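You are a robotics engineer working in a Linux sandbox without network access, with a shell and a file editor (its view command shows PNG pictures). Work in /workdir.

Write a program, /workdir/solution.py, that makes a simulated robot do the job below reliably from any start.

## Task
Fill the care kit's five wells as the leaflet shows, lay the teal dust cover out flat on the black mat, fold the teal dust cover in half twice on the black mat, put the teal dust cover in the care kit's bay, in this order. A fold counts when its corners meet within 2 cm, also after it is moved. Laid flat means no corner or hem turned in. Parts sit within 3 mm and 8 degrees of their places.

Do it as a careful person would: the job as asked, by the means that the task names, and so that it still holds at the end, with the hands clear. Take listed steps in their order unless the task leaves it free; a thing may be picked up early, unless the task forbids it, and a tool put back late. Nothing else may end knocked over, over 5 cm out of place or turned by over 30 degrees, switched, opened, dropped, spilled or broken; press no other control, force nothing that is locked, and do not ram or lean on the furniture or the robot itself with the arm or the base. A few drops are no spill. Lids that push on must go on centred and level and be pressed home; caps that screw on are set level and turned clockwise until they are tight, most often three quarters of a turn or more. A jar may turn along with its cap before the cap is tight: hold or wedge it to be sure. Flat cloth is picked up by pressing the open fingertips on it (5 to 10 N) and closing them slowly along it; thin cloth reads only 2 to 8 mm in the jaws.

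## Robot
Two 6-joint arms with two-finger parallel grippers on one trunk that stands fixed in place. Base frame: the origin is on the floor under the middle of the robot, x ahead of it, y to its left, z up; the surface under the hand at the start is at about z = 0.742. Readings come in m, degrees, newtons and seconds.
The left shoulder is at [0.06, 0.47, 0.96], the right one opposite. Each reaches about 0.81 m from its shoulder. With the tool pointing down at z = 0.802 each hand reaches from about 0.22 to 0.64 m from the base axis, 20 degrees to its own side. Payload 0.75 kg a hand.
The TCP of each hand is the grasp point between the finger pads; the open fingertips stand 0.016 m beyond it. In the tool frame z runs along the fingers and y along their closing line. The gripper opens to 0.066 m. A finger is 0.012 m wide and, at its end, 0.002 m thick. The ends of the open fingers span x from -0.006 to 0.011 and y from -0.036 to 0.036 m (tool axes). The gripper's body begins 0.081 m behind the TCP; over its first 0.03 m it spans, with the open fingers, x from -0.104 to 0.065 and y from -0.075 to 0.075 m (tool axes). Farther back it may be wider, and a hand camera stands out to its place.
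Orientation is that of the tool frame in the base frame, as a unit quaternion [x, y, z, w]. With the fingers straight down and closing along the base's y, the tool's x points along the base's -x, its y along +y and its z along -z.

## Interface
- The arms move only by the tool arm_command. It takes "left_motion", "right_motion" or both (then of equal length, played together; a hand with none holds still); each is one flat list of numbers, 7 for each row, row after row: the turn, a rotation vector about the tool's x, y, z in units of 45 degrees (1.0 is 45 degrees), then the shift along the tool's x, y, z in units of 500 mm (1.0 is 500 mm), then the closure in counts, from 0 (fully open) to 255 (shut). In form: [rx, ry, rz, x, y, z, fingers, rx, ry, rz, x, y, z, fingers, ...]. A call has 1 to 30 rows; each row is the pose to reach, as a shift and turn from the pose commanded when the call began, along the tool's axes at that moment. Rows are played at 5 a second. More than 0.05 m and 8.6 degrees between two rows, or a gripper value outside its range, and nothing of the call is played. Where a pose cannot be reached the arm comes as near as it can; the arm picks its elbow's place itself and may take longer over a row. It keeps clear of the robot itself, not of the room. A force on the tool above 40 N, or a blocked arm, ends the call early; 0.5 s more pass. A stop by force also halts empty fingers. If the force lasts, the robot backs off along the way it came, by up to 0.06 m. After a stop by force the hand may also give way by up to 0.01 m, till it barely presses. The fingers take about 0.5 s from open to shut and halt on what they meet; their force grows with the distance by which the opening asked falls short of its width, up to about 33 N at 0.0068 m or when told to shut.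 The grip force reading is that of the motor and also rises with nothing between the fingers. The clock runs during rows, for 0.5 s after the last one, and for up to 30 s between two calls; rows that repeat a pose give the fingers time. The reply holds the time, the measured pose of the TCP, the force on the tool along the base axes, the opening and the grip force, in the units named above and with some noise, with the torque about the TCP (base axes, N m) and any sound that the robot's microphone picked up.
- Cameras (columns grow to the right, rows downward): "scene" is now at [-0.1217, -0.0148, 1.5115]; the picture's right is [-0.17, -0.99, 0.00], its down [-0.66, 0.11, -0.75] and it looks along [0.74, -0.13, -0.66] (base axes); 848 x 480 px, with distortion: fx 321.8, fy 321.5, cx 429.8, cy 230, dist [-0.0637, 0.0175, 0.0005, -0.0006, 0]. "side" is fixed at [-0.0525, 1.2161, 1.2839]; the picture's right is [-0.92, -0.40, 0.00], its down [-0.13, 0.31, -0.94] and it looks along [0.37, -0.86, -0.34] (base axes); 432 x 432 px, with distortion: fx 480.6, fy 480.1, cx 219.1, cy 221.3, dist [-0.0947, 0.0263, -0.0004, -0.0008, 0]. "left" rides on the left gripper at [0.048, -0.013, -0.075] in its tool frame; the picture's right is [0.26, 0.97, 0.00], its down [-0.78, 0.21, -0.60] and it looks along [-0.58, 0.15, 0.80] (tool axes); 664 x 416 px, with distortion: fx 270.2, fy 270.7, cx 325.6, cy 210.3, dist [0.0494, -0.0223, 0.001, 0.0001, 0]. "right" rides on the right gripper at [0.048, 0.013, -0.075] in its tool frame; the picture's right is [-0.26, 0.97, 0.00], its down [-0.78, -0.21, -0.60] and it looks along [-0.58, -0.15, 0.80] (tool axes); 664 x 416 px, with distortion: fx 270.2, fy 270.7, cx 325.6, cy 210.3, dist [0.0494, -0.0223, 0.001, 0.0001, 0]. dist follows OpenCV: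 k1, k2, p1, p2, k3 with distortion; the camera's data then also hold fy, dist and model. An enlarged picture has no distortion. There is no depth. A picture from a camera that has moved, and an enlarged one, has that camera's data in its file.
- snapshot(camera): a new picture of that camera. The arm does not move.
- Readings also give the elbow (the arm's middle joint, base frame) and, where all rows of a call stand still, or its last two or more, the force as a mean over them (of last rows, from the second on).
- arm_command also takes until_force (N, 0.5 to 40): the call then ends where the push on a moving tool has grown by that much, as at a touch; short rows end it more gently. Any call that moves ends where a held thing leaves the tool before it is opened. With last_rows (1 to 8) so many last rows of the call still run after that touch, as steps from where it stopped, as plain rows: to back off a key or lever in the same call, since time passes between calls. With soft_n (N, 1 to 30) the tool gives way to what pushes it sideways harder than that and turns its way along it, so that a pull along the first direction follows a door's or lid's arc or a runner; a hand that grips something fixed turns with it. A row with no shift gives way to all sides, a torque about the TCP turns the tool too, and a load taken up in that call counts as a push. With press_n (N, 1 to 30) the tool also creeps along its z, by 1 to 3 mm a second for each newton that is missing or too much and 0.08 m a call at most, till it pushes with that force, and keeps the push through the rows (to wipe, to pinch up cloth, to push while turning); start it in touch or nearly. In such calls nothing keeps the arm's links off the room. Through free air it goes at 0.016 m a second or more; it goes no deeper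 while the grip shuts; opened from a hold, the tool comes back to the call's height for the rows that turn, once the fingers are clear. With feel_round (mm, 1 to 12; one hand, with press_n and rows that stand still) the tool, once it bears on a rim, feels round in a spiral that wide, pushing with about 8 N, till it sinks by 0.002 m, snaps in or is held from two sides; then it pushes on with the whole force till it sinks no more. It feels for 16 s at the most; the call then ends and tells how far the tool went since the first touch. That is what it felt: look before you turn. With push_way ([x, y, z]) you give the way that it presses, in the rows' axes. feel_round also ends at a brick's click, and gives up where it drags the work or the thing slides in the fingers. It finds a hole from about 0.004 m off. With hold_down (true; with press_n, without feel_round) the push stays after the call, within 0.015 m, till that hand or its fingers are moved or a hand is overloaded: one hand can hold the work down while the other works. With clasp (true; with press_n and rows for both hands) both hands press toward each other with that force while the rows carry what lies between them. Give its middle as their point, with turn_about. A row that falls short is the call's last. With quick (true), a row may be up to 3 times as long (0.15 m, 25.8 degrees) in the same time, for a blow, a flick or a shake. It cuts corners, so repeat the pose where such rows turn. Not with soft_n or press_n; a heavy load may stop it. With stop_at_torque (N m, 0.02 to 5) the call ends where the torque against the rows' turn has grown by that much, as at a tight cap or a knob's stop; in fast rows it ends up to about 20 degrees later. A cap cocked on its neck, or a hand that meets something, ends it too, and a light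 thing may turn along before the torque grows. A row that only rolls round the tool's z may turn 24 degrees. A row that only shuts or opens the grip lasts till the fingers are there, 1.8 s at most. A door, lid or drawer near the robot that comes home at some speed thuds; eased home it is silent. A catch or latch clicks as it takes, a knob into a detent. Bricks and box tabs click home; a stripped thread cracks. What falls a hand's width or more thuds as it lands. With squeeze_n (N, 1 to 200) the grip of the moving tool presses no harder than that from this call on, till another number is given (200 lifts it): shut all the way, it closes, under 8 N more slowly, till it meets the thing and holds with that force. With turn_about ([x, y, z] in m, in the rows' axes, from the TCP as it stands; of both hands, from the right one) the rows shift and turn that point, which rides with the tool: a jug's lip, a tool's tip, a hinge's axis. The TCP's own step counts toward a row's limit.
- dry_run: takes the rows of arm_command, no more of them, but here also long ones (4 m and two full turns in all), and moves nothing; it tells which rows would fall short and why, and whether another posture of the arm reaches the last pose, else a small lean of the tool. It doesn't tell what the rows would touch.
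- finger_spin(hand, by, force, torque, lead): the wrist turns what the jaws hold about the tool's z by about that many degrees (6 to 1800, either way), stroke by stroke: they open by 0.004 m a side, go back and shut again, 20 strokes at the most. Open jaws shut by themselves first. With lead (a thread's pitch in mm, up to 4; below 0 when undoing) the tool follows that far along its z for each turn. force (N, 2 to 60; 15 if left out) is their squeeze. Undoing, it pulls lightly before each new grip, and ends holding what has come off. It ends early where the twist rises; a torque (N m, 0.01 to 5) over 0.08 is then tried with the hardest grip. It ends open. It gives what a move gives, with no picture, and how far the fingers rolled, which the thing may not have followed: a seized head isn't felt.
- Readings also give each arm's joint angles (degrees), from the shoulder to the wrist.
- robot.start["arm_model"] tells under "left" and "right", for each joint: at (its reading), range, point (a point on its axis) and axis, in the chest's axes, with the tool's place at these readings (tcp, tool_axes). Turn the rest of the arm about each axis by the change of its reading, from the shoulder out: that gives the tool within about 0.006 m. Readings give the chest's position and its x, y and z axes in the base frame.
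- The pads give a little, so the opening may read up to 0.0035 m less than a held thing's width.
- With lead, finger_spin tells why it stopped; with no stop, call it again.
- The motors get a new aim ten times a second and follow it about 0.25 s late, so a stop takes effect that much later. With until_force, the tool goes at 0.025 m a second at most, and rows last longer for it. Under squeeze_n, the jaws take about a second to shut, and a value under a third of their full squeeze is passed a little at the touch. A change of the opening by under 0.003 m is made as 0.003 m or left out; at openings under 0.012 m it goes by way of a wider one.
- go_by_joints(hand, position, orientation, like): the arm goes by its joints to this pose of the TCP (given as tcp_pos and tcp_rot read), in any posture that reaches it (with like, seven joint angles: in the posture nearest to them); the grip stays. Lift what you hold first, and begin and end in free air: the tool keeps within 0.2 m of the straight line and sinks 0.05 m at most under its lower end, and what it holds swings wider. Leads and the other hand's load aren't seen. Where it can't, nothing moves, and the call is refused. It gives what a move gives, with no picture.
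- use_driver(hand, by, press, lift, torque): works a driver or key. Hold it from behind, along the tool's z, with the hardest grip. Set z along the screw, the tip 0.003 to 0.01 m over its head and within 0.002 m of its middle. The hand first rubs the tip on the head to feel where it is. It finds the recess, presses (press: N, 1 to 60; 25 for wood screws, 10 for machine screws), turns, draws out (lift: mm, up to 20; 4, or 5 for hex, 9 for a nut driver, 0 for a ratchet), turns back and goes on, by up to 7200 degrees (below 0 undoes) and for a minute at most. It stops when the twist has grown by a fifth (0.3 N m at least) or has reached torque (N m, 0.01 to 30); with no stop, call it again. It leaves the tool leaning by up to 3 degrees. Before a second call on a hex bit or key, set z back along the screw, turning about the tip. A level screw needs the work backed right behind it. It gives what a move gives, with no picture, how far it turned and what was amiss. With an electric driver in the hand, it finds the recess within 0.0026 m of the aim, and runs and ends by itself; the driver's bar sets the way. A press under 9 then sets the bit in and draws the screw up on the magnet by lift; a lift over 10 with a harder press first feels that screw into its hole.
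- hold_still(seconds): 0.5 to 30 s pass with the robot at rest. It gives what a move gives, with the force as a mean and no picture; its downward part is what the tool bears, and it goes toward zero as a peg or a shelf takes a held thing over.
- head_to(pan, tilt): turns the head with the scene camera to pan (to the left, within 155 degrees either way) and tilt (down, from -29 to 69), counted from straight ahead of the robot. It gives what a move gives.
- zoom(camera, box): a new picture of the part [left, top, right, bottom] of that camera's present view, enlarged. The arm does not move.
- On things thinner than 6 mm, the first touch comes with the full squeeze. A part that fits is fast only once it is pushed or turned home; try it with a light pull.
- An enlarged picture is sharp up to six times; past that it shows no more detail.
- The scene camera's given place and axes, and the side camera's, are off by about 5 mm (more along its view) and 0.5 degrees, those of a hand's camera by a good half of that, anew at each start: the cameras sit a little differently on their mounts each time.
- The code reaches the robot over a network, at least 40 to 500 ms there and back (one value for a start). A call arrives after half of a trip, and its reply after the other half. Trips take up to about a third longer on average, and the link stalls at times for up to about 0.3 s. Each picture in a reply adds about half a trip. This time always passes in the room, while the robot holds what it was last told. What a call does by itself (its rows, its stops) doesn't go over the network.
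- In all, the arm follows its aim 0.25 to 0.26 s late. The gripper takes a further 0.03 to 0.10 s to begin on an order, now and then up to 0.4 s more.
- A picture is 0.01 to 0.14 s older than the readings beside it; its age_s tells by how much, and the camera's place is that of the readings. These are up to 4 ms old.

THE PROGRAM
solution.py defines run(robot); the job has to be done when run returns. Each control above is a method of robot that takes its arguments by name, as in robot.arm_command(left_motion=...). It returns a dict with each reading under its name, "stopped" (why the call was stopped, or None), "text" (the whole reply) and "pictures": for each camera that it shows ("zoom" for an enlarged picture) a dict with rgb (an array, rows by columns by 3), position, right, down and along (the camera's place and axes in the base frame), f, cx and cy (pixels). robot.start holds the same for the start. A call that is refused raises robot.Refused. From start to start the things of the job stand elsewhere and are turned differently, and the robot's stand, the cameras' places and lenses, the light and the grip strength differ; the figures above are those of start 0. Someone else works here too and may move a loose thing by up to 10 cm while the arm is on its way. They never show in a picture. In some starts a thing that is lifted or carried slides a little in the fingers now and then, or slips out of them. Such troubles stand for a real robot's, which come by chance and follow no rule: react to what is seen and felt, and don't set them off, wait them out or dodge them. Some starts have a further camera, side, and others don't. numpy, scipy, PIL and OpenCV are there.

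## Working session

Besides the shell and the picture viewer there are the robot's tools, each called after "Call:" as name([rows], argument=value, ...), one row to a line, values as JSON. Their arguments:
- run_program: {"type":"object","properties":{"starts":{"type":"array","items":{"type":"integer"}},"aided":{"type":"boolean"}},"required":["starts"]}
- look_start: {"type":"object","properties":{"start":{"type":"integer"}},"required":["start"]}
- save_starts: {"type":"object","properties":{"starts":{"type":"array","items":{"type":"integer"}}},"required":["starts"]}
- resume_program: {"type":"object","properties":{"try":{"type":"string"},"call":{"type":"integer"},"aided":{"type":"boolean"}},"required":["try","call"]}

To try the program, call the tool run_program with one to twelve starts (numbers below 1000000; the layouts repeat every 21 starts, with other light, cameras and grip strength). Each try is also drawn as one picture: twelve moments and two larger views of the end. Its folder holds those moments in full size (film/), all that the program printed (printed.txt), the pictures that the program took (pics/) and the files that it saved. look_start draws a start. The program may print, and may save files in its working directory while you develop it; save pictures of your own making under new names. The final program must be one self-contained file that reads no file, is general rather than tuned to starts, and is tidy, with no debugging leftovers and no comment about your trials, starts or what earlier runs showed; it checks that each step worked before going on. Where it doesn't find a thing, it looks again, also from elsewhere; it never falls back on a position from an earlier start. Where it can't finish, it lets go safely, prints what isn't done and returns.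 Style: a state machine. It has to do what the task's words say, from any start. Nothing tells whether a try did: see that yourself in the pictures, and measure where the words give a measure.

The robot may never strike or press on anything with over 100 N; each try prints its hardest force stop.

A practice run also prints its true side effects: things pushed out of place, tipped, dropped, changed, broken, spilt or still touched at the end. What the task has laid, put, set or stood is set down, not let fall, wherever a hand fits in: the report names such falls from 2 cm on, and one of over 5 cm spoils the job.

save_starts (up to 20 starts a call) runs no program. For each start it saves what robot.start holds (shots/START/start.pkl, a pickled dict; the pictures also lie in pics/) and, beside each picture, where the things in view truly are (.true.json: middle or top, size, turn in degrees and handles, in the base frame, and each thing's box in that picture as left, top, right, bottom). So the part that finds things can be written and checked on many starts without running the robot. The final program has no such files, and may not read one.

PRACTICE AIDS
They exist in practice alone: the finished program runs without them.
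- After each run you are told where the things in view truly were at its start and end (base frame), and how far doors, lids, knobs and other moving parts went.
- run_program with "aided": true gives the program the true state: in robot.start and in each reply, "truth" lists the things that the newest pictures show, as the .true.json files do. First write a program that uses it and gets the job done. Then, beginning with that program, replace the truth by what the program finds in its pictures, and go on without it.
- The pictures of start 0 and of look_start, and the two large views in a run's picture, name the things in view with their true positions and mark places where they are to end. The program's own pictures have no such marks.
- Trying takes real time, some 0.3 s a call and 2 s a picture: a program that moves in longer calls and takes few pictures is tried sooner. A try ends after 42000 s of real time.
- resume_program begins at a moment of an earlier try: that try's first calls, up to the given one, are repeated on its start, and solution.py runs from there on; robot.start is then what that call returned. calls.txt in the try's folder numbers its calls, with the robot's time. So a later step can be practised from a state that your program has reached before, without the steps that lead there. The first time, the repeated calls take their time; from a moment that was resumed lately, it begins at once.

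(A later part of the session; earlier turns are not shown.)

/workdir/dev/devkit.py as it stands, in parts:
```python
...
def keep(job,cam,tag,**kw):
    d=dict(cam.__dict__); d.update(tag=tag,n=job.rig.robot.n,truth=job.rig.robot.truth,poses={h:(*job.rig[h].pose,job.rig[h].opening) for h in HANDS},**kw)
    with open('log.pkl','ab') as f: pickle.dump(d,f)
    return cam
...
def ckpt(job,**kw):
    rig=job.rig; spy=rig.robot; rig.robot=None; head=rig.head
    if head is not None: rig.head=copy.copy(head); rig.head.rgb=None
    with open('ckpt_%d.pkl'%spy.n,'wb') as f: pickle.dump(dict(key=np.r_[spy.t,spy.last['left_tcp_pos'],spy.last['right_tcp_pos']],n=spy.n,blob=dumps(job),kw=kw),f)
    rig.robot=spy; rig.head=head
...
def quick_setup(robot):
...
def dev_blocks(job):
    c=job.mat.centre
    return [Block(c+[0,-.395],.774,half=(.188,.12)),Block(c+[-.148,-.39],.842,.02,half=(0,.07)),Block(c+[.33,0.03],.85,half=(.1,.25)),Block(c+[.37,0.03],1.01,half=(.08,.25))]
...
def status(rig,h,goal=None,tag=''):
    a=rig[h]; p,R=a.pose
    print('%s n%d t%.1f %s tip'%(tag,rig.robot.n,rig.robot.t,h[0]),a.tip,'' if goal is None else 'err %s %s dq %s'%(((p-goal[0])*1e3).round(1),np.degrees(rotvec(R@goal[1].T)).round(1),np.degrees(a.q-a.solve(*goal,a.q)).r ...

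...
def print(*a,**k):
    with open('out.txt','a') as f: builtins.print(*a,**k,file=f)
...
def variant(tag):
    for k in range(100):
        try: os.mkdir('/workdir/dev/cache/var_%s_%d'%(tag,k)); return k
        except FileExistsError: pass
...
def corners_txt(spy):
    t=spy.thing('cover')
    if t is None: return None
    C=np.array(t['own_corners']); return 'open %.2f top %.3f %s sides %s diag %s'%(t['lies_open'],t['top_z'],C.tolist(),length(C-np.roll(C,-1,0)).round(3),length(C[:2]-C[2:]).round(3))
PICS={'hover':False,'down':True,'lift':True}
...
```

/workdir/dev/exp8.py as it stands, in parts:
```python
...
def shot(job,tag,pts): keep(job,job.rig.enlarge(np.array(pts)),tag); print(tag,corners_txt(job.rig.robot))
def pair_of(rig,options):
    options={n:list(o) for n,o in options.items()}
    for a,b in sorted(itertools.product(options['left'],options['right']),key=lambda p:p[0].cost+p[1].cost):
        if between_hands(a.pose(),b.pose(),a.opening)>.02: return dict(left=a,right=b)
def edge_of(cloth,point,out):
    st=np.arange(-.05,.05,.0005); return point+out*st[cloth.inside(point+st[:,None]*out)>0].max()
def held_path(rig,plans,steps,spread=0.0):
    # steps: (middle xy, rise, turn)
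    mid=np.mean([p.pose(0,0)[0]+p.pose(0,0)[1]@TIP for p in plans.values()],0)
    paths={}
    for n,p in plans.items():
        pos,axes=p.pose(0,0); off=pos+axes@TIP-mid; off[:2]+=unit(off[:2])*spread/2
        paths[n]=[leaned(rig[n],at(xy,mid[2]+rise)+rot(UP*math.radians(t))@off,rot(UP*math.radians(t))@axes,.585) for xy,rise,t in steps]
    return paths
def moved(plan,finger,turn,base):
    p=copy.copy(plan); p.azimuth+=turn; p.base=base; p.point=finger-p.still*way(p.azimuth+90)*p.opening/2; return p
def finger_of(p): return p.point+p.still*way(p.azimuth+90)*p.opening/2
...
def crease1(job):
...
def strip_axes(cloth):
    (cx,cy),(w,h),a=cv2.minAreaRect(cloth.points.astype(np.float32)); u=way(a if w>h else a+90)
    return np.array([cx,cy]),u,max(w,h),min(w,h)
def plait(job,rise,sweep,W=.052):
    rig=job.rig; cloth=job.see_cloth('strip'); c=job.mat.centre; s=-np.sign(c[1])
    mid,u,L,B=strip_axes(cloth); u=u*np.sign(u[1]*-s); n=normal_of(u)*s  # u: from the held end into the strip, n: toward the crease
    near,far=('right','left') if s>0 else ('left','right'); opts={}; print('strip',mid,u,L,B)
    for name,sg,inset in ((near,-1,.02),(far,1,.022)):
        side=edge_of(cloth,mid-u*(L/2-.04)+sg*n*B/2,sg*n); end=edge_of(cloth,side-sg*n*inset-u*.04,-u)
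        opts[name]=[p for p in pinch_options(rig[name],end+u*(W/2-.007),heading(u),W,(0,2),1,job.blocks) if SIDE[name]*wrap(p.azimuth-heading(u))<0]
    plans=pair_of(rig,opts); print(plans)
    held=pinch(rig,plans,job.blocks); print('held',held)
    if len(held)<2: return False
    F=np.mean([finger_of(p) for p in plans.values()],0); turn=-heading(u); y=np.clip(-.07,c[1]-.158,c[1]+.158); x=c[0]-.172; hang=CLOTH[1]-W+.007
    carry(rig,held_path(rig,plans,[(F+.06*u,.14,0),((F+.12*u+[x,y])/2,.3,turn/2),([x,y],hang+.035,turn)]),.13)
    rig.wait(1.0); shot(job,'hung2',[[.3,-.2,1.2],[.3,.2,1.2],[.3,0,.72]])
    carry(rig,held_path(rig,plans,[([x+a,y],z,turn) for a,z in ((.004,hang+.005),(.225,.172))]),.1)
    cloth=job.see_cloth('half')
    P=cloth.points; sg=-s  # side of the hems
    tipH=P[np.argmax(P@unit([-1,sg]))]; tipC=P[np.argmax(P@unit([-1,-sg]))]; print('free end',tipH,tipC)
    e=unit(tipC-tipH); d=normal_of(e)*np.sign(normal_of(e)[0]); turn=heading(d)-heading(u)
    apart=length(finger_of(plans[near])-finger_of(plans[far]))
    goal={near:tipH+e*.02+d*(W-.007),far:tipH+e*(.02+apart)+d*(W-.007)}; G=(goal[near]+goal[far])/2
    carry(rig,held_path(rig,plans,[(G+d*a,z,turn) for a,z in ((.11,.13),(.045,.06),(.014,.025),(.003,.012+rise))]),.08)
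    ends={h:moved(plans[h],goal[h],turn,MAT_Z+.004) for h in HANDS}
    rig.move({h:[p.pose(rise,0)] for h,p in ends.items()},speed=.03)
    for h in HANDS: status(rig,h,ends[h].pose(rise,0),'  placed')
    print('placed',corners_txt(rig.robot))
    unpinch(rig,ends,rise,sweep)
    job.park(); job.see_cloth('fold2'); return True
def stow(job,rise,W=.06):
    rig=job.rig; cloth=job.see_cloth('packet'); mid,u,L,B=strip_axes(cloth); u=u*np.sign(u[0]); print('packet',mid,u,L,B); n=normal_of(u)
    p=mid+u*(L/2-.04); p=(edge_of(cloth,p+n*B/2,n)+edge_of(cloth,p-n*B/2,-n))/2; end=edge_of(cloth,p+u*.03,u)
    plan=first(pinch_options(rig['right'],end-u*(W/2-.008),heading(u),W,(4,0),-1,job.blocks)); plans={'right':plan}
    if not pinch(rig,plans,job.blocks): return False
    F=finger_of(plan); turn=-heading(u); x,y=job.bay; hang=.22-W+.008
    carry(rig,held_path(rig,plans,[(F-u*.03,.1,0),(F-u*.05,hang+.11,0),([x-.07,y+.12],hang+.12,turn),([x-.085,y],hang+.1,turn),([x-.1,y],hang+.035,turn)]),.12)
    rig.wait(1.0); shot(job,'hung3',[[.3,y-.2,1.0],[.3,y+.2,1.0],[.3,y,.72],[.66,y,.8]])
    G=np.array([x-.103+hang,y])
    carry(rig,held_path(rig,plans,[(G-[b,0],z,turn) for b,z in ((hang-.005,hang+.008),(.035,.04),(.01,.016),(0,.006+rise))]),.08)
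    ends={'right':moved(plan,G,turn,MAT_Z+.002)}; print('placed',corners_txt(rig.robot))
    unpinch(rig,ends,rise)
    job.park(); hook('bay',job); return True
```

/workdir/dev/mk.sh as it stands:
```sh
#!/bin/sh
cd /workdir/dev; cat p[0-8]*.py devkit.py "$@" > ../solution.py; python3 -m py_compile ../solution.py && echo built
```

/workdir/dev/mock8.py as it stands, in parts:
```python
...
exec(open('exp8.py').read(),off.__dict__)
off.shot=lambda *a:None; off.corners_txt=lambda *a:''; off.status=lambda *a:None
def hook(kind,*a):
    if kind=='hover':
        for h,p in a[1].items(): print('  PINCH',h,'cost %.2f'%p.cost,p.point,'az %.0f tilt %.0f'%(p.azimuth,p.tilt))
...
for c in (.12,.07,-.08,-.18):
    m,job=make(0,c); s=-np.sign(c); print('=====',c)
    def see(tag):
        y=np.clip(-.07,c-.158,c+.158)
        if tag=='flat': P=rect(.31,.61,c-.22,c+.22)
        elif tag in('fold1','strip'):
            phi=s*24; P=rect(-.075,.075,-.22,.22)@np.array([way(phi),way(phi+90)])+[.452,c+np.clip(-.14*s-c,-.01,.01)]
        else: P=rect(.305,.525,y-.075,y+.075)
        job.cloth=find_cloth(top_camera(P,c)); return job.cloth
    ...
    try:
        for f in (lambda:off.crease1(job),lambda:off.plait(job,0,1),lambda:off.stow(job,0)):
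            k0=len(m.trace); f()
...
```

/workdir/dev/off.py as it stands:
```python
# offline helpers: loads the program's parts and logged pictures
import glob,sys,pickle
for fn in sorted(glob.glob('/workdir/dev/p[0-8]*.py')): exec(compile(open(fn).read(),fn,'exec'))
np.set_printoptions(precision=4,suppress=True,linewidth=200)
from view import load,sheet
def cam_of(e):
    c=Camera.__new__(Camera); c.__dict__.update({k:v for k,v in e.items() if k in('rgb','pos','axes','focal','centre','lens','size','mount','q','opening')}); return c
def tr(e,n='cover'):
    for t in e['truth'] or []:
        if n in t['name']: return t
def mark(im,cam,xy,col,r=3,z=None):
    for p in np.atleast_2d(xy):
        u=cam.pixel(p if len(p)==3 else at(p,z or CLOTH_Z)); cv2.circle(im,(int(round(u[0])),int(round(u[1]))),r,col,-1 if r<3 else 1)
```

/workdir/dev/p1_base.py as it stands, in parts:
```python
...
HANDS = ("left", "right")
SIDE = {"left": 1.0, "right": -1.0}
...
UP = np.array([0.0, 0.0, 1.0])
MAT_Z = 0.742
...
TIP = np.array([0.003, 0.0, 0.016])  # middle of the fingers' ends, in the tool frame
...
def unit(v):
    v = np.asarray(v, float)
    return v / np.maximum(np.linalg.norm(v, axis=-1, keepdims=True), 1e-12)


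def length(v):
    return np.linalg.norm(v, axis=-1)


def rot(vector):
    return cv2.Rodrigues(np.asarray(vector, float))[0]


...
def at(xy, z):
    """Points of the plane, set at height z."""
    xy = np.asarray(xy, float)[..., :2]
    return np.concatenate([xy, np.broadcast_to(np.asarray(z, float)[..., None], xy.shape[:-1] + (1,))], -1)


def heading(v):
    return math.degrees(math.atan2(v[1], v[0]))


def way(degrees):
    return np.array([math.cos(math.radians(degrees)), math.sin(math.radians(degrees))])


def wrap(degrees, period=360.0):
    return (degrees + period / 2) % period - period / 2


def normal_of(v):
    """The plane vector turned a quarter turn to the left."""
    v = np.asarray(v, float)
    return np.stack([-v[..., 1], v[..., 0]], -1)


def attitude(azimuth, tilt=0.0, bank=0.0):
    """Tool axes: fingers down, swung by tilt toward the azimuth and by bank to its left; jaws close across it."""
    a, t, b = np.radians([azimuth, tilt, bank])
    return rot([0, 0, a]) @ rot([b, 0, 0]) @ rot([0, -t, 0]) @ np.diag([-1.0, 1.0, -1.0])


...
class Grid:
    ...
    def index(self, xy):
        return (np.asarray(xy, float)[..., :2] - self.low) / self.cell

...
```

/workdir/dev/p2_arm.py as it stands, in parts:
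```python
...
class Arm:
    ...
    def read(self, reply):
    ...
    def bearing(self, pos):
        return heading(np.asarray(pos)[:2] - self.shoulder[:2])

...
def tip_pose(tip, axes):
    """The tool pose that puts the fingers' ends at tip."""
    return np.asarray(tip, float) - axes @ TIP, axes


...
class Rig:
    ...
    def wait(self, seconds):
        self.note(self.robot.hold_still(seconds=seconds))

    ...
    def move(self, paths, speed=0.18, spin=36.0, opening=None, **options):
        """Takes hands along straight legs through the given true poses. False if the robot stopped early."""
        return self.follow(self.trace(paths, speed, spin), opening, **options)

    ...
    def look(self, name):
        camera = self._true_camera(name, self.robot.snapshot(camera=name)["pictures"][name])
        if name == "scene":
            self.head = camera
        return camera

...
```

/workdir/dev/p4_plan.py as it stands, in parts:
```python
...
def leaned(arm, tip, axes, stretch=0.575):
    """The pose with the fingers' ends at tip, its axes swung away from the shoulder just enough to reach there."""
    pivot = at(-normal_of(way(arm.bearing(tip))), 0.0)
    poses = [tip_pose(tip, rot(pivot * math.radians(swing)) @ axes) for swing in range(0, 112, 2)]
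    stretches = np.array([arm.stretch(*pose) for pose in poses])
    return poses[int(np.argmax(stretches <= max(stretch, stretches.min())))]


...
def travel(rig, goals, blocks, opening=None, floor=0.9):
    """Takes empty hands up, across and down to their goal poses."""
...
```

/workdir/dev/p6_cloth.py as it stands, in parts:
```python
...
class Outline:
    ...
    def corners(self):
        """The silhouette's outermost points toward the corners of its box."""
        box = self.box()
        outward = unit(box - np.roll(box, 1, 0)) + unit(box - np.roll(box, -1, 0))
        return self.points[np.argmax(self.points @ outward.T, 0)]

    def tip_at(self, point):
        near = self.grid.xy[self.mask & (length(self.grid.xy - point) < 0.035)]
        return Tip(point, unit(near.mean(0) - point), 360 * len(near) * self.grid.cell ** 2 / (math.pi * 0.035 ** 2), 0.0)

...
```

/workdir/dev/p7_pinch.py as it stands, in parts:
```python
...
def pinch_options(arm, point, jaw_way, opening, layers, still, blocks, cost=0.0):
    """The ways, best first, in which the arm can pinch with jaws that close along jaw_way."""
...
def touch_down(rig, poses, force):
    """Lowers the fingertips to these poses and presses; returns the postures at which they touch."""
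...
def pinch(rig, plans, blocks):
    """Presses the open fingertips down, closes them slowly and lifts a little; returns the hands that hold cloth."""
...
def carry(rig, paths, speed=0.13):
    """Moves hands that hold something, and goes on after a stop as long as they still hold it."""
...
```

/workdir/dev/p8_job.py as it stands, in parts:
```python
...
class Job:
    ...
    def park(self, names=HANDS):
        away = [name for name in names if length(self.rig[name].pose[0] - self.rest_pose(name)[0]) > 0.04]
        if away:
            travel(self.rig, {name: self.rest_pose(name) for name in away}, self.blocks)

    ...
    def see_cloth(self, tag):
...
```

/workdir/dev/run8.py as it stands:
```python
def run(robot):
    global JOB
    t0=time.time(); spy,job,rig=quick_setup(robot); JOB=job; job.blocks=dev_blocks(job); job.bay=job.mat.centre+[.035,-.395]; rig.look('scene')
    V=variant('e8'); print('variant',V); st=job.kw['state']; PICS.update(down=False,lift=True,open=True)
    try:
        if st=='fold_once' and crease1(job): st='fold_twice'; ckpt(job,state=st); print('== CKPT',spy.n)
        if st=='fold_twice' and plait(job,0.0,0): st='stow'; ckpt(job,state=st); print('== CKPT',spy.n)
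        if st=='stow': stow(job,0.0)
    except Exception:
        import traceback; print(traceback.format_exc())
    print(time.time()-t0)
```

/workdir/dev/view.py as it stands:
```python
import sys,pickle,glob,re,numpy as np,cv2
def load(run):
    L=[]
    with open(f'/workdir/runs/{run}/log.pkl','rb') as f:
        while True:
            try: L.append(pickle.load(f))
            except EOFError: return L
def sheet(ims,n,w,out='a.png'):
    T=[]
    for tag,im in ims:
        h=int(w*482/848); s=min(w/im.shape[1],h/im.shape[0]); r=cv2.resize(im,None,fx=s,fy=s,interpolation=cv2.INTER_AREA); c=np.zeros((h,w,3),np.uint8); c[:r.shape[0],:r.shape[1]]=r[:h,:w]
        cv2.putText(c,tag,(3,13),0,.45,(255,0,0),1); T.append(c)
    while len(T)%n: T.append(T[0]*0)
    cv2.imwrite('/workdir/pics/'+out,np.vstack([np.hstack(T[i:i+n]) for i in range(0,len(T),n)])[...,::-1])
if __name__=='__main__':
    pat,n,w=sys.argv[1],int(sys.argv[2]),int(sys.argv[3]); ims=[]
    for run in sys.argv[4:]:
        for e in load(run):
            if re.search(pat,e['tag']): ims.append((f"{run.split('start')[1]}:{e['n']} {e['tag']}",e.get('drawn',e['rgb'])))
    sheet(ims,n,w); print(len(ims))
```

View /workdir/pics/a.png

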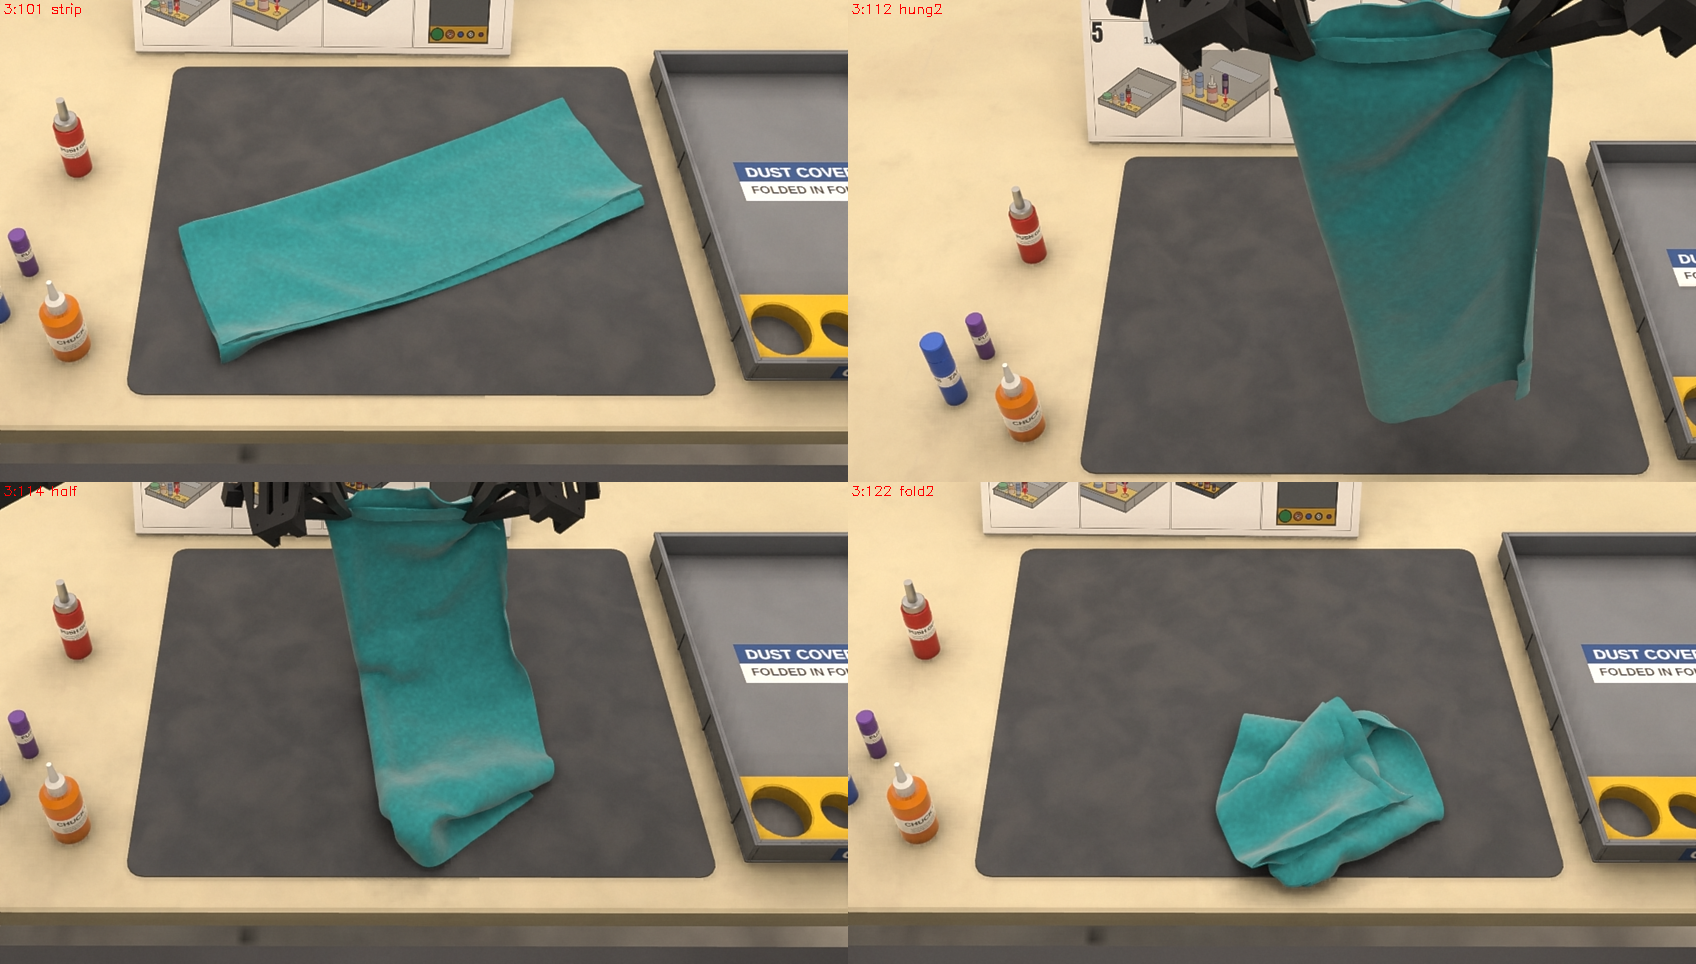

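```bash
cd /workdir/dev; python3 - <<'E'
import re
s=open('exp8.py').read()
a=s.index('def plait('); b=s.index('def stow(')
new='''def press_corner(job,name,corner,inward):
    rig=job.rig; az=rig[name].bearing(corner)
    P=lambda d,z:leaned(rig[name],at(corner+inward*d,MAT_Z+z),attitude(az))
    travel(rig,{name:P(.012,.04)},job.blocks,0.008)
    print('before',corners_txt(rig.robot))
    touch_down(rig,{name:P(.008,.003)},4.0); rig.wait(1.0); print('pressed',corners_txt(rig.robot)); keep(job,rig.look(name),'pressed')
    rig.move({name:[P(.008,.04)]},speed=.06); rig.wait(.5); print('after',corners_txt(rig.robot)); keep(job,rig.look(name),'unpressed')
    job.park()
def plait(job,W=.052):
    rig=job.rig; cloth=job.see_cloth('strip'); c=job.mat.centre; s=-np.sign(c[1])
    mid,u,L,B=strip_axes(cloth); u=u*np.sign(u[1]*-s); n=normal_of(u)*s  # u: from the held end into the strip, n: toward the crease
    near,far=('right','left') if s>0 else ('left','right'); opts={}; print('strip',mid,u,L,B)
    for name,sg,inset in ((near,-1,.024),(far,1,.022)):
        side=edge_of(cloth,mid-u*(L/2-.06)+sg*n*B/2,sg*n); end=edge_of(cloth,side-sg*n*inset-u*.06,-u)
        opts[name]=[p for p in pinch_options(rig[name],end+u*(W/2-.007),heading(u),W,(0,2),1,job.blocks) if SIDE[name]*wrap(p.azimuth-heading(u))<0]
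    plans=pair_of(rig,opts)
    held=pinch(rig,plans,job.blocks); print('held',held,corners_txt(rig.robot))
    if len(held)<2: return False
    F=np.mean([finger_of(p) for p in plans.values()],0); turn=-heading(u); y=np.clip(-.03,c[1]-.15,c[1]+.15); x=c[0]-.275
    carry(rig,held_path(rig,plans,[(F+.06*u,.14,0),((F+.12*u+[x+.1,y])/2,.3,turn/2),([x+.1,y],.42,turn),([x,y],.42,turn)]),.14)
    rig.wait(.6)
    carry(rig,held_path(rig,plans,[([x+a,y],z,turn) for a,z in ((0,.31),(.06,.26),(.2,.24))]),.12)
    shot(job,'hung2',[[.2,-.2,1.05],[.2,.2,1.05],[.2,0,.68],[.5,0,1.05]])
    carry(rig,held_path(rig,plans,[([x+a,y],z,turn) for a,z in ((.325,.235),(.35,.19),(.355,.15))]),.1)
    job.plans,job.u,job.near,job.far,job.s,job.W=plans,u,near,far,s,W
    return True
def unpinch2(rig,plans,rise,sweep,lift=.014):
    def pose(p,s,ahead=0,up=0):
        out=-p.still*way(p.azimuth+90); pos,axes=p.pose(rise,0); inner=pos+axes@TIP
        axes=rot(at(normal_of(out),0)*-(lift/.066-.12)*-1*0)@axes
        axes=attitude(p.azimuth,p.tilt,-p.still*math.degrees(lift/.066)*s+p.still*6.8*(1-s))
        return tip_pose(inner-p.still*axes[:,1]*.033*s+at(out*ahead,up),axes)
    rig.move({n:[pose(p,s) for s in (.25,.5,.75,1)] for n,p in plans.items()},speed=.02,opening=.066); hook('open',rig,plans)
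    if sweep:
        rig.move({n:[pose(p,1,a,z) for a,z in ((.002,.003),(.05,.003))] for n,p in plans.items()},speed=.04); print('swept',corners_txt(rig.robot))
    rig.move({n:[leaned(rig[n],rig[n].tip+.06*UP,rig[n].pose[1],.587)] for n in plans},speed=.08)
def fold_back(job,rise,sweep):
    rig=job.rig; plans,u,near,far,s,W=job.plans,job.u,job.near,job.far,job.s,job.W
    cloth=job.see_cloth('half')
    P=cloth.points; sg=-s  # side of the hems
    tipH=P[np.argmax(P@unit([-1,sg]))]; tipC=P[np.argmax(P@unit([-1,-sg]))]; print('free end',tipH,tipC)
    d=unit((rig['left'].tip+rig['right'].tip)[:2]/2-(tipH+tipC)/2); e=normal_of(d)*s; turn=heading(d)-heading(u)
    apart=length(finger_of(plans[near])-finger_of(plans[far]))
    goal={near:tipH+e*.024+d*(W-.007),far:tipH+e*(.024+apart)+d*(W-.007)}; G=(goal[near]+goal[far])/2
    carry(rig,held_path(rig,plans,[(G+d*a,z,turn) for a,z in ((.115,.135),(.045,.065),(.014,.03),(.003,.016+rise))]),.08)
    ends={h:moved(plans[h],goal[h],turn,MAT_Z+.004) for h in HANDS}
    rig.move({h:[p.pose(rise,0)] for h,p in ends.items()},speed=.03)
    for h in HANDS: status(rig,h,ends[h].pose(rise,0),'  placed')
    print('placed',corners_txt(rig.robot))
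    for h in HANDS: keep(job,rig.look(h),'placed'+h[0])
    unpinch2(rig,ends,rise,sweep)
    job.park(); job.see_cloth('fold2'); return True
'''
open('exp9.py','w').write(s[:a]+new+s[b:])
open('run9.py','w').write('''def run(robot):
    global JOB
    t0=time.time(); spy,job,rig=quick_setup(robot); JOB=job; job.blocks=dev_blocks(job); job.bay=job.mat.centre+[.035,-.395]; rig.look('scene')
    V=variant('e9'); print('variant',V); st=job.kw['state']; PICS.update(down=False,lift=True,open=True)
    try:
        if st=='fold_once' and crease1(job): st='fold_twice'; ckpt(job,state=st); print('== CKPT',spy.n)
        if st=='fold_twice':
            cloth=job.see_cloth('strip0'); t=cloth.tip_at(cloth.corners()[3]); print(t); press_corner(job,'right',t.point,t.inward)
        if st=='fold_twice' and plait(job): st='half'; ckpt(job,state=st); print('== CKPT',spy.n)
        if st=='half' and fold_back(job,0.002,1): st='stow'; ckpt(job,state=st); print('== CKPT',spy.n)
    except Exception:
        import traceback; print(traceback.format_exc())
    print(time.time()-t0)
''')
m=open('mock8.py').read().replace('exp8','exp9').replace("lambda:off.plait(job,0,1),lambda:off.stow(job,0)","lambda:off.plait(job),lambda:off.fold_back(job,0,1)").replace("y=np.clip(-.07,c-.158,c+.158)","y=np.clip(-.03,c-.15,c+.15)").replace("off.status=lambda *a:None","off.status=lambda *a:None; off.keep=lambda *a:None")
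open('mock9.py','w').write(m)
E
sed -i '/axes=rot(at(normal_of(out),0)/d' exp9.py; cat mock.py | head -50; timeout 500 python3 mock9.py
```

```text
# kinematic stand-in for the robot, to catch errors and reach problems offline
from off import *
import traceback
def hook(*a): pass
import off; off.hook=hook
class Mock:
    class Refused(Exception): pass
    def __init__(s,n):
        s.start=pickle.load(open(f'/workdir/shots/{n}/start.pkl','rb')); s.A={h:Arm(h,s.start) for h in HANDS}; s.t=0; s.n=0
        s.q={h:s.A[h].q.copy() for h in HANDS}; s.aim={h:s.q[h].copy() for h in HANDS}; s.w={h:.066 for h in HANDS}; s.held=.002; s.trace=[]
        for a in s.A.values(): a.fit=np.zeros(20)
    def reply(s):
        r=dict(stopped=None,t=s.t); s.n+=1
        for h in HANDS:
            r[h+'_joint angles']=np.insert(np.degrees(s.q[h]),2,0); r[h+'_tcp_pos']=s.A[h].chain(s.q[h])[0]; r[h+'_width']=s.w[h]; r[h+'_wrist_force']=[0,0,0]; r[h+'_gripper_force']=0
        return r
    def step(s,h,aim):
        s.aim[h]=aim; sag,trail=s.A[h].play(aim); s.q[h]=np.clip(s.q[h],aim+sag-trail,aim+sag+trail)
    def ik(s,h,pos,R,q):
        a=s.A[h]; q=q.copy()
        for _ in range(30):
            p,ax,pts,ways=a.chain(q); e=np.r_[pos-p,rotvec(R@ax.T)]
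            if abs(e).max()<1e-7: return q
            q+=np.linalg.solve(a.jacobian(p,pts,ways).T@a.jacobian(p,pts,ways)+1e-9*np.eye(6),a.jacobian(p,pts,ways).T@e)
        raise RuntimeError('ik')
    def arm_command(s,left_motion=None,right_motion=None,**k):
        M={h:np.reshape(m,(-1,7)) for h,m in(('left',left_motion),('right',right_motion)) if m is not None}
        base={h:s.A[h].chain(s.aim[h])[:2] for h in M}; n=len(next(iter(M.values()))); assert n<=30 and all(len(m)==n for m in M.values())
        for i in range(n):
            for h,m in M.items():
                p,R=base[h]; P=p+R@m[i,3:6]*.5; Q=R@rot(np.radians(m[i,:3]*45)); p0,R0=s.A[h].chain(s.aim[h])[:2]
                assert length(P-p0)<=.05 and np.degrees(length(rotvec(R0.T@Q)))<=8.6 and 0<=m[i,6]<=255
                s.step(h,s.ik(h,P,Q,s.aim[h])); s.w[h]=max(.066*(1-m[i,6]/255),s.held)
            s.trace.append({h:s.q[h].copy() for h in HANDS})
        s.t+=.2*n+.8; return s.reply()
    def go_by_joints(s,hand,position,orientation,like):
        s.step(hand,np.radians(np.array(like)[JOINTS])); s.t+=2; return s.reply()
    def hold_still(s,seconds): s.t+=seconds; return s.reply()
def top_camera(poly,c):
    f=900; cam=Camera(dict(rgb=np.zeros((482,848,3),np.uint8),position=[.48,c,1.75],right=[0,-1,0],down=[-1,0,0],along=[0,0,-1],f=f,cx=424,cy=241))
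    im=np.full((482,848,3),70,np.uint8); cv2.fillPoly(im,[np.round(cam.pixel(at(poly,CLOTH_Z))).astype(np.int32)],(60,170,170)); cam.rgb=im; return cam
def rect(x0,x1,y0,y1): return np.array([[x0,y0],[x1,y0],[x1,y1],[x0,y1]])
def make(n,c):
    m=Mock(n); job=Job(m); rig=job.rig
    for h in HANDS: rig[h].fit=np.zeros(20); rig.jump(h,rig[h].posture(*job.rest_pose(h)))
    job.mat=Mat([.48,c],0); cc=job.mat.centre; job.bay=cc+[.035,-.395]
    job.blocks=[Block(cc+[0,-.395],.774,half=(.188,.12)),Block(cc+[-.148,-.39],.842,.02,half=(0,.07)),Block(cc+[.33,0.03],.85,half=(.1,.25)),Block(cc+[.37,0.03],1.01,half=(.08,.25))]
    return m,job
if __name__=='__main__':
  for style in ('across','perp'):
===== 0.12
  PINCH left cost 0.76 [0.4537 0.3264] az -90 tilt 0
  PINCH right cost 0.33 [ 0.4538 -0.089 ] az 90 tilt 0
held ['left', 'right']
laid 
   t38 gap 2 between 100
strip [0.4509 0.129 ] [0.4071 0.9134] 0.4415651261806488 0.1512221395969391
  PINCH left cost 2.79 [ 0.3218 -0.0339] az -24 tilt 40
  PINCH right cost 2.47 [ 0.4177 -0.0772] az 156 tilt 20
held ['left', 'right'] 
   t66 gap 18 between 12
free end [0.3045 0.0439] [ 0.3042 -0.1056]
placed 
===== 0.07
  PINCH left cost 0.64 [0.4537 0.2764] az -90 tilt 0
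  PINCH right cost 0.39 [ 0.4538 -0.139 ] az 90 tilt 0
held ['left', 'right']
laid 
   t38 gap 9 between 100
strip [0.4509 0.079 ] [0.4071 0.9134] 0.4415651261806488 0.1512221395969391
  PINCH left cost 1.51 [ 0.3218 -0.0839] az -24 tilt 28
  PINCH right cost 3.82 [ 0.4177 -0.1272] az 156 tilt 34
held ['left', 'right'] 
   t70 gap 28 between 14
free end [0.3045 0.0442] [ 0.3042 -0.1052]
placed 
===== -0.08
  PINCH left cost 0.37 [0.4537 0.1264] az -90 tilt 0
  PINCH right cost 0.67 [ 0.4538 -0.289 ] az 90 tilt 0
held ['left', 'right']
laid 
   t38 gap 5 between 100
strip [ 0.4509 -0.0912] [ 0.4071 -0.9134] 0.4415692090988159 0.151226207613945
  PINCH left cost 3.19 [0.4177 0.1149] az -156 tilt 28
  PINCH right cost 2.10 [0.3216 0.0721] az 24 tilt 34
held ['left', 'right'] 
   t66 gap 27 between 14
free end [ 0.3042 -0.1053] [0.3045 0.0441]
placed 
===== -0.18
  PINCH left cost 0.43 [0.4537 0.0264] az -90 tilt 10
  PINCH right cost 0.96 [ 0.4538 -0.389 ] az 90 tilt 0
held ['left', 'right']
laid 
   t39 gap 0 between 100
strip [ 0.4509 -0.1711] [ 0.4071 -0.9134] 0.44156914949417114 0.151226207613945
  PINCH left cost 3.73 [0.4177 0.0351] az -156 tilt 20
  PINCH right cost 2.77 [ 0.3216 -0.0078] az 24 tilt 40
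held ['left', 'right'] 
   t67 gap 19 between 8
free end [ 0.3042 -0.1058] [0.3045 0.0437]
placed Traceback (most recent call last):
  File "/workdir/dev/mock9.py", line 21, in <module>
    k0=len(m.trace); f()
                     ~^^
  File "/workdir/dev/mock9.py", line 20, in <lambda>
    for f in (lambda:off.crease1(job),lambda:off.plait(job),lambda:off.fold_back(job,0,1)):
                                                                   ~~~~~~~~~~~~~^^^^^^^^^
  File "<string>", line 94, in fold_back
  File "/workdir/dev/p2_arm.py", line 299, in look
    camera = self._true_camera(name, self.robot.snapshot(camera=name)["pictures"][name])
                                     ^^^^^^^^^^^^^^^^^^^
AttributeError: 'Mock' object has no attribute 'snapshot'
Traceback (most recent call last):
  File "/workdir/dev/mock9.py", line 21, in <module>
    k0=len(m.trace); f()
                     ~^^
  File "/workdir/dev/mock9.py", line 20, in <lambda>
    for f in (lambda:off.crease1(job),lambda:off.plait(job),lambda:off.fold_back(job,0,1)):
                                                                   ~~~~~~~~~~~~~^^^^^^^^^
  File "<string>", line 94, in fold_back
  File "/workdir/dev/p2_arm.py", line 299, in look
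    camera = self._true_camera(name, self.robot.snapshot(camera=name)["pictures"][name])
                                     ^^^^^^^^^^^^^^^^^^^
AttributeError: 'Mock' object has no attribute 'snapshot'
Traceback (most recent call last):
  File "/workdir/dev/mock9.py", line 21, in <module>
    k0=len(m.trace); f()
                     ~^^
  File "/workdir/dev/mock9.py", line 20, in <lambda>
    for f in (lambda:off.crease1(job),lambda:off.plait(job),lambda:off.fold_back(job,0,1)):
                                                                   ~~~~~~~~~~~~~^^^^^^^^^
  File "<string>", line 94, in fold_back
  File "/workdir/dev/p2_arm.py", line 299, in look
    camera = self._true_camera(name, self.robot.snapshot(camera=name)["pictures"][name])
                                     ^^^^^^^^^^^^^^^^^^^
AttributeError: 'Mock' object has no attribute 'snapshot'
Traceback (most recent call last):
  File "/workdir/dev/mock9.py", line 21, in <module>
    k0=len(m.trace); f()
                     ~^^
  File "/workdir/dev/mock9.py", line 20, in <lambda>
    for f in (lambda:off.crease1(job),lambda:off.plait(job),lambda:off.fold_back(job,0,1)):
                                                                   ~~~~~~~~~~~~~^^^^^^^^^
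  File "<string>", line 94, in fold_back
  File "/workdir/dev/p2_arm.py", line 299, in look
    camera = self._true_camera(name, self.robot.snapshot(camera=name)["pictures"][name])
                                     ^^^^^^^^^^^^^^^^^^^
AttributeError: 'Mock' object has no attribute 'snapshot'
```

```bash
cd /workdir/dev; sed -i 's/^    m,job=make(0,c);/    m,job=make(0,c); job.rig.look=lambda n:None;/' mock9.py; timeout 500 python3 mock9.py 2>&1 | grep -v PINCH | grep -E "====|gap|Troub|Error"; ./mk.sh exp9.py run9.py
```

```text
===== 0.12
   t38 gap 2 between 100
   t66 gap 18 between 12
   t83 gap -1 between 23
===== 0.07
   t38 gap 9 between 100
   t70 gap 28 between 14
   t87 gap 12 between 22
===== -0.08
   t38 gap 5 between 100
   t66 gap 27 between 14
   t84 gap 36 between 22
===== -0.18
   t39 gap 0 between 100
   t67 gap 19 between 8
   t85 gap 27 between 23
built
```

Call:
resume_program(try="015_start3", call=100, aided=true)

```text
start 3: the program ran to its end; ended at 279 s after 36 calls; force stops 0; side effects: none; picture: runs/016_start3/film.png
truly, at the start (base frame, m): small grease tub middle [0.44, 0.466, 0.764], turned 74.0 degrees; oil dropper bottle middle [0.327, 0.223, 0.789], turned 61.0 degrees; spare tap tube middle [0.359, 0.294, 0.784], turned -77.0 degrees; push grease gun middle [0.532, 0.251, 0.789], turned 36.0 degrees; fuse vial middle [0.407, 0.275, 0.768], turned -98.0 degrees; teal dust cover middle [0.46, -0.152, 0.767], its own corners [[0.502, -0.112, 0.743], [0.579, -0.156, 0.743], [0.43, -0.1, 0.767], [0.304, -0.143, 0.743]], 20% lying open; black mat top [0.48, -0.08, 0.742], turned -90.0 degrees; care kit's bay top [0.515, -0.475, 0.744], turned -90.0 degrees
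truly, at the end (base frame, m): small grease tub middle [0.44, 0.466, 0.764], turned 74.0 degrees; oil dropper bottle middle [0.327, 0.223, 0.789], turned 61.0 degrees; spare tap tube middle [0.359, 0.294, 0.784], turned -77.0 degrees; push grease gun middle [0.532, 0.251, 0.789], turned 36.0 degrees; fuse vial middle [0.407, 0.275, 0.768], turned -98.0 degrees; teal dust cover middle [0.381, -0.058, 0.747], its own corners [[0.299, -0.123, 0.748], [0.274, -0.124, 0.754], [0.286, -0.134, 0.743], [0.272, -0.125, 0.752]], 26% lying open; black mat top [0.48, -0.08, 0.742], turned -90.0 degrees; care kit's bay top [0.515, -0.475, 0.744], turned -90.0 degrees; care kit case middle [0.482, -0.475, 0.757], turned -90.0 degrees
```

```bash
cd /workdir; cat runs/016_start3/out.txt | cut -c1-260; python3 dev/view.py 'press|hung2|half|fold2|placed|open' 3 660 016_start3
```

```text
resumed from (np.float64(0.002900000000000127), '/workdir/runs/015_start3/ckpt_100.pkl')
variant 0
SEE strip0 102 open 0.48 top 0.760 [[0.309, 0.09, 0.743], [0.317, 0.089, 0.76], [0.497, -0.308, 0.755], [0.496, -0.3, 0.743]] sides [0.019 0.436 0.014 0.433] diag [0.44  0.429] area 0.0667
Tip(point=array([ 0.4818, -0.3093]), inward=array([0.3475, 0.9377]), angle=102.15018976046676, clutter=0.0)
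before open 0.48 top 0.760 [[0.309, 0.09, 0.743], [0.317, 0.089, 0.76], [0.497, -0.308, 0.755], [0.496, -0.3, 0.743]] sides [0.019 0.436 0.014 0.433] diag [0.44  0.429]
pressed open 0.48 top 0.760 [[0.309, 0.09, 0.743], [0.317, 0.089, 0.76], [0.495, -0.309, 0.747], [0.495, -0.301, 0.742]] sides [0.019 0.436 0.009 0.433] diag [0.44  0.429]
after open 0.48 top 0.760 [[0.309, 0.09, 0.743], [0.317, 0.089, 0.76], [0.496, -0.309, 0.752], [0.495, -0.301, 0.743]] sides [0.019 0.436 0.012 0.433] diag [0.441 0.429]
SEE strip 111 open 0.48 top 0.760 [[0.309, 0.09, 0.743], [0.317, 0.089, 0.76], [0.496, -0.309, 0.752], [0.495, -0.301, 0.743]] sides [0.019 0.436 0.012 0.433] diag [0.441 0.429] area 0.067
strip [ 0.463  -0.0847] [ 0.4007 -0.9162] 0.44208604097366333 0.16565755009651184
  PINCH left cost 3.26 [0.4357 0.1184] w 0.052 az -156 tilt 28 (0, 2) 1
  PINCH right cost 2.80 [0.3447 0.0803] w 0.052 az 24 tilt 40 (2, 0) -1
  down off [ 1.3 -1.5 -0.7] n114 t236.6 l tip [0.437  0.1169 0.7454]  F [-13.2   8.6   6.4] w 0.0506 bank 3.18 tilt -27.72
  down off [-1.1  0.4  0.2] n114 t236.6 r tip [0.3435 0.0808 0.7473]  F [ -6.  -17.6  10.6] w 0.0522 bank -2.46 tilt -40.07
  shut off [-0.1 -0.5  1.5] n115 t245.3 l tip [0.4445 0.0979 0.7484]  F [ 9.6 -6.5  0.1] w 0.0044 bank 6.87 tilt -27.51
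  shut off [2.1 1.1 3.1] n115 t245.3 r tip [0.3556 0.0613 0.7508]  F [ 2.2  4.  -0.5] w 0.0035 bank -6.56 tilt -39.90
  lift off [-1.  -0.3  0.6] n117 t247.7 l tip [0.4434 0.098  0.7825]  F [ 0.4 -3.1 -7.4] w 0.0039 bank 6.83 tilt -27.72
  lift off [-0.2 -0.5  0.4] n118 t247.7 r tip [0.3533 0.0596 0.7831]  F [ 5.1 10.4 -8.7] w 0.0032 bank -6.97 tilt -39.41
held ['left', 'right'] open 0.44 top 0.806 [[0.342, 0.053, 0.78], [0.346, 0.075, 0.804], [0.492, -0.302, 0.75], [0.495, -0.301, 0.743]] sides [0.033 0.408 0.008 0.387] diag [0.387 0.409]
hung2 open 0.21 top 1.012 [[0.403, -0.092, 0.985], [0.384, -0.078, 1.01], [0.251, -0.132, 0.663], [0.215, -0.091, 0.658]] sides [0.034 0.376 0.055 0.377] diag [0.358 0.391]
== CKPT 124
SEE half 125 open 0.34 top 0.921 [[0.56, -0.094, 0.895], [0.542, -0.079, 0.921], [0.286, -0.134, 0.743], [0.274, -0.104, 0.763]] sides [0.035 0.317 0.038 0.315] diag [0.316 0.312] area 0.0724
free end [ 0.285  -0.1333] [0.2735 0.0188]
  placed n127 t266.7 l tip [ 0.314  -0.0074  0.7538] err [-0.3  0.   0.9] [-0.  -0.1 -0.1] dq [ 0.05 -0.16  0.14 -0.08 -0.08 -0.06] F [-1.3  3.6  4.9] w 0.0039 bank 7.01 tilt -27.83
  placed n127 t266.7 r tip [ 0.3228 -0.1024  0.757 ] err [-0.7  3.1  3.2] [ 0.2 -0.   0.3] dq [ 0.36 -0.36 -0.3  -0.85 -0.03  1.12] F [2.9 4.4 6.7] w 0.0032 bank -6.93 tilt -39.81
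placed open 0.26 top 0.780 [[0.324, -0.117, 0.753], [0.305, -0.107, 0.777], [0.286, -0.134, 0.743], [0.273, -0.121, 0.758]] sides [0.032 0.047 0.024 0.051] diag [0.043 0.04 ]
  opened open 0.26 top 0.765 [[0.299, -0.123, 0.746], [0.28, -0.119, 0.759], [0.286, -0.134, 0.743], [0.272, -0.125, 0.753]] sides [0.023 0.023 0.019 0.028] diag [0.017 0.012]
swept open 0.26 top 0.768 [[0.299, -0.123, 0.747], [0.274, -0.124, 0.75], [0.286, -0.134, 0.743], [0.272, -0.126, 0.749]] sides [0.025 0.017 0.017 0.027] diag [0.017 0.003]
SEE fold2 136 open 0.26 top 0.768 [[0.299, -0.123, 0.748], [0.274, -0.124, 0.754], [0.286, -0.134, 0.743], [0.272, -0.125, 0.752]] sides [0.026 0.019 0.019 0.027] diag [0.018 0.003] area 0.0356
== CKPT 136
451.25223422050476
9
```

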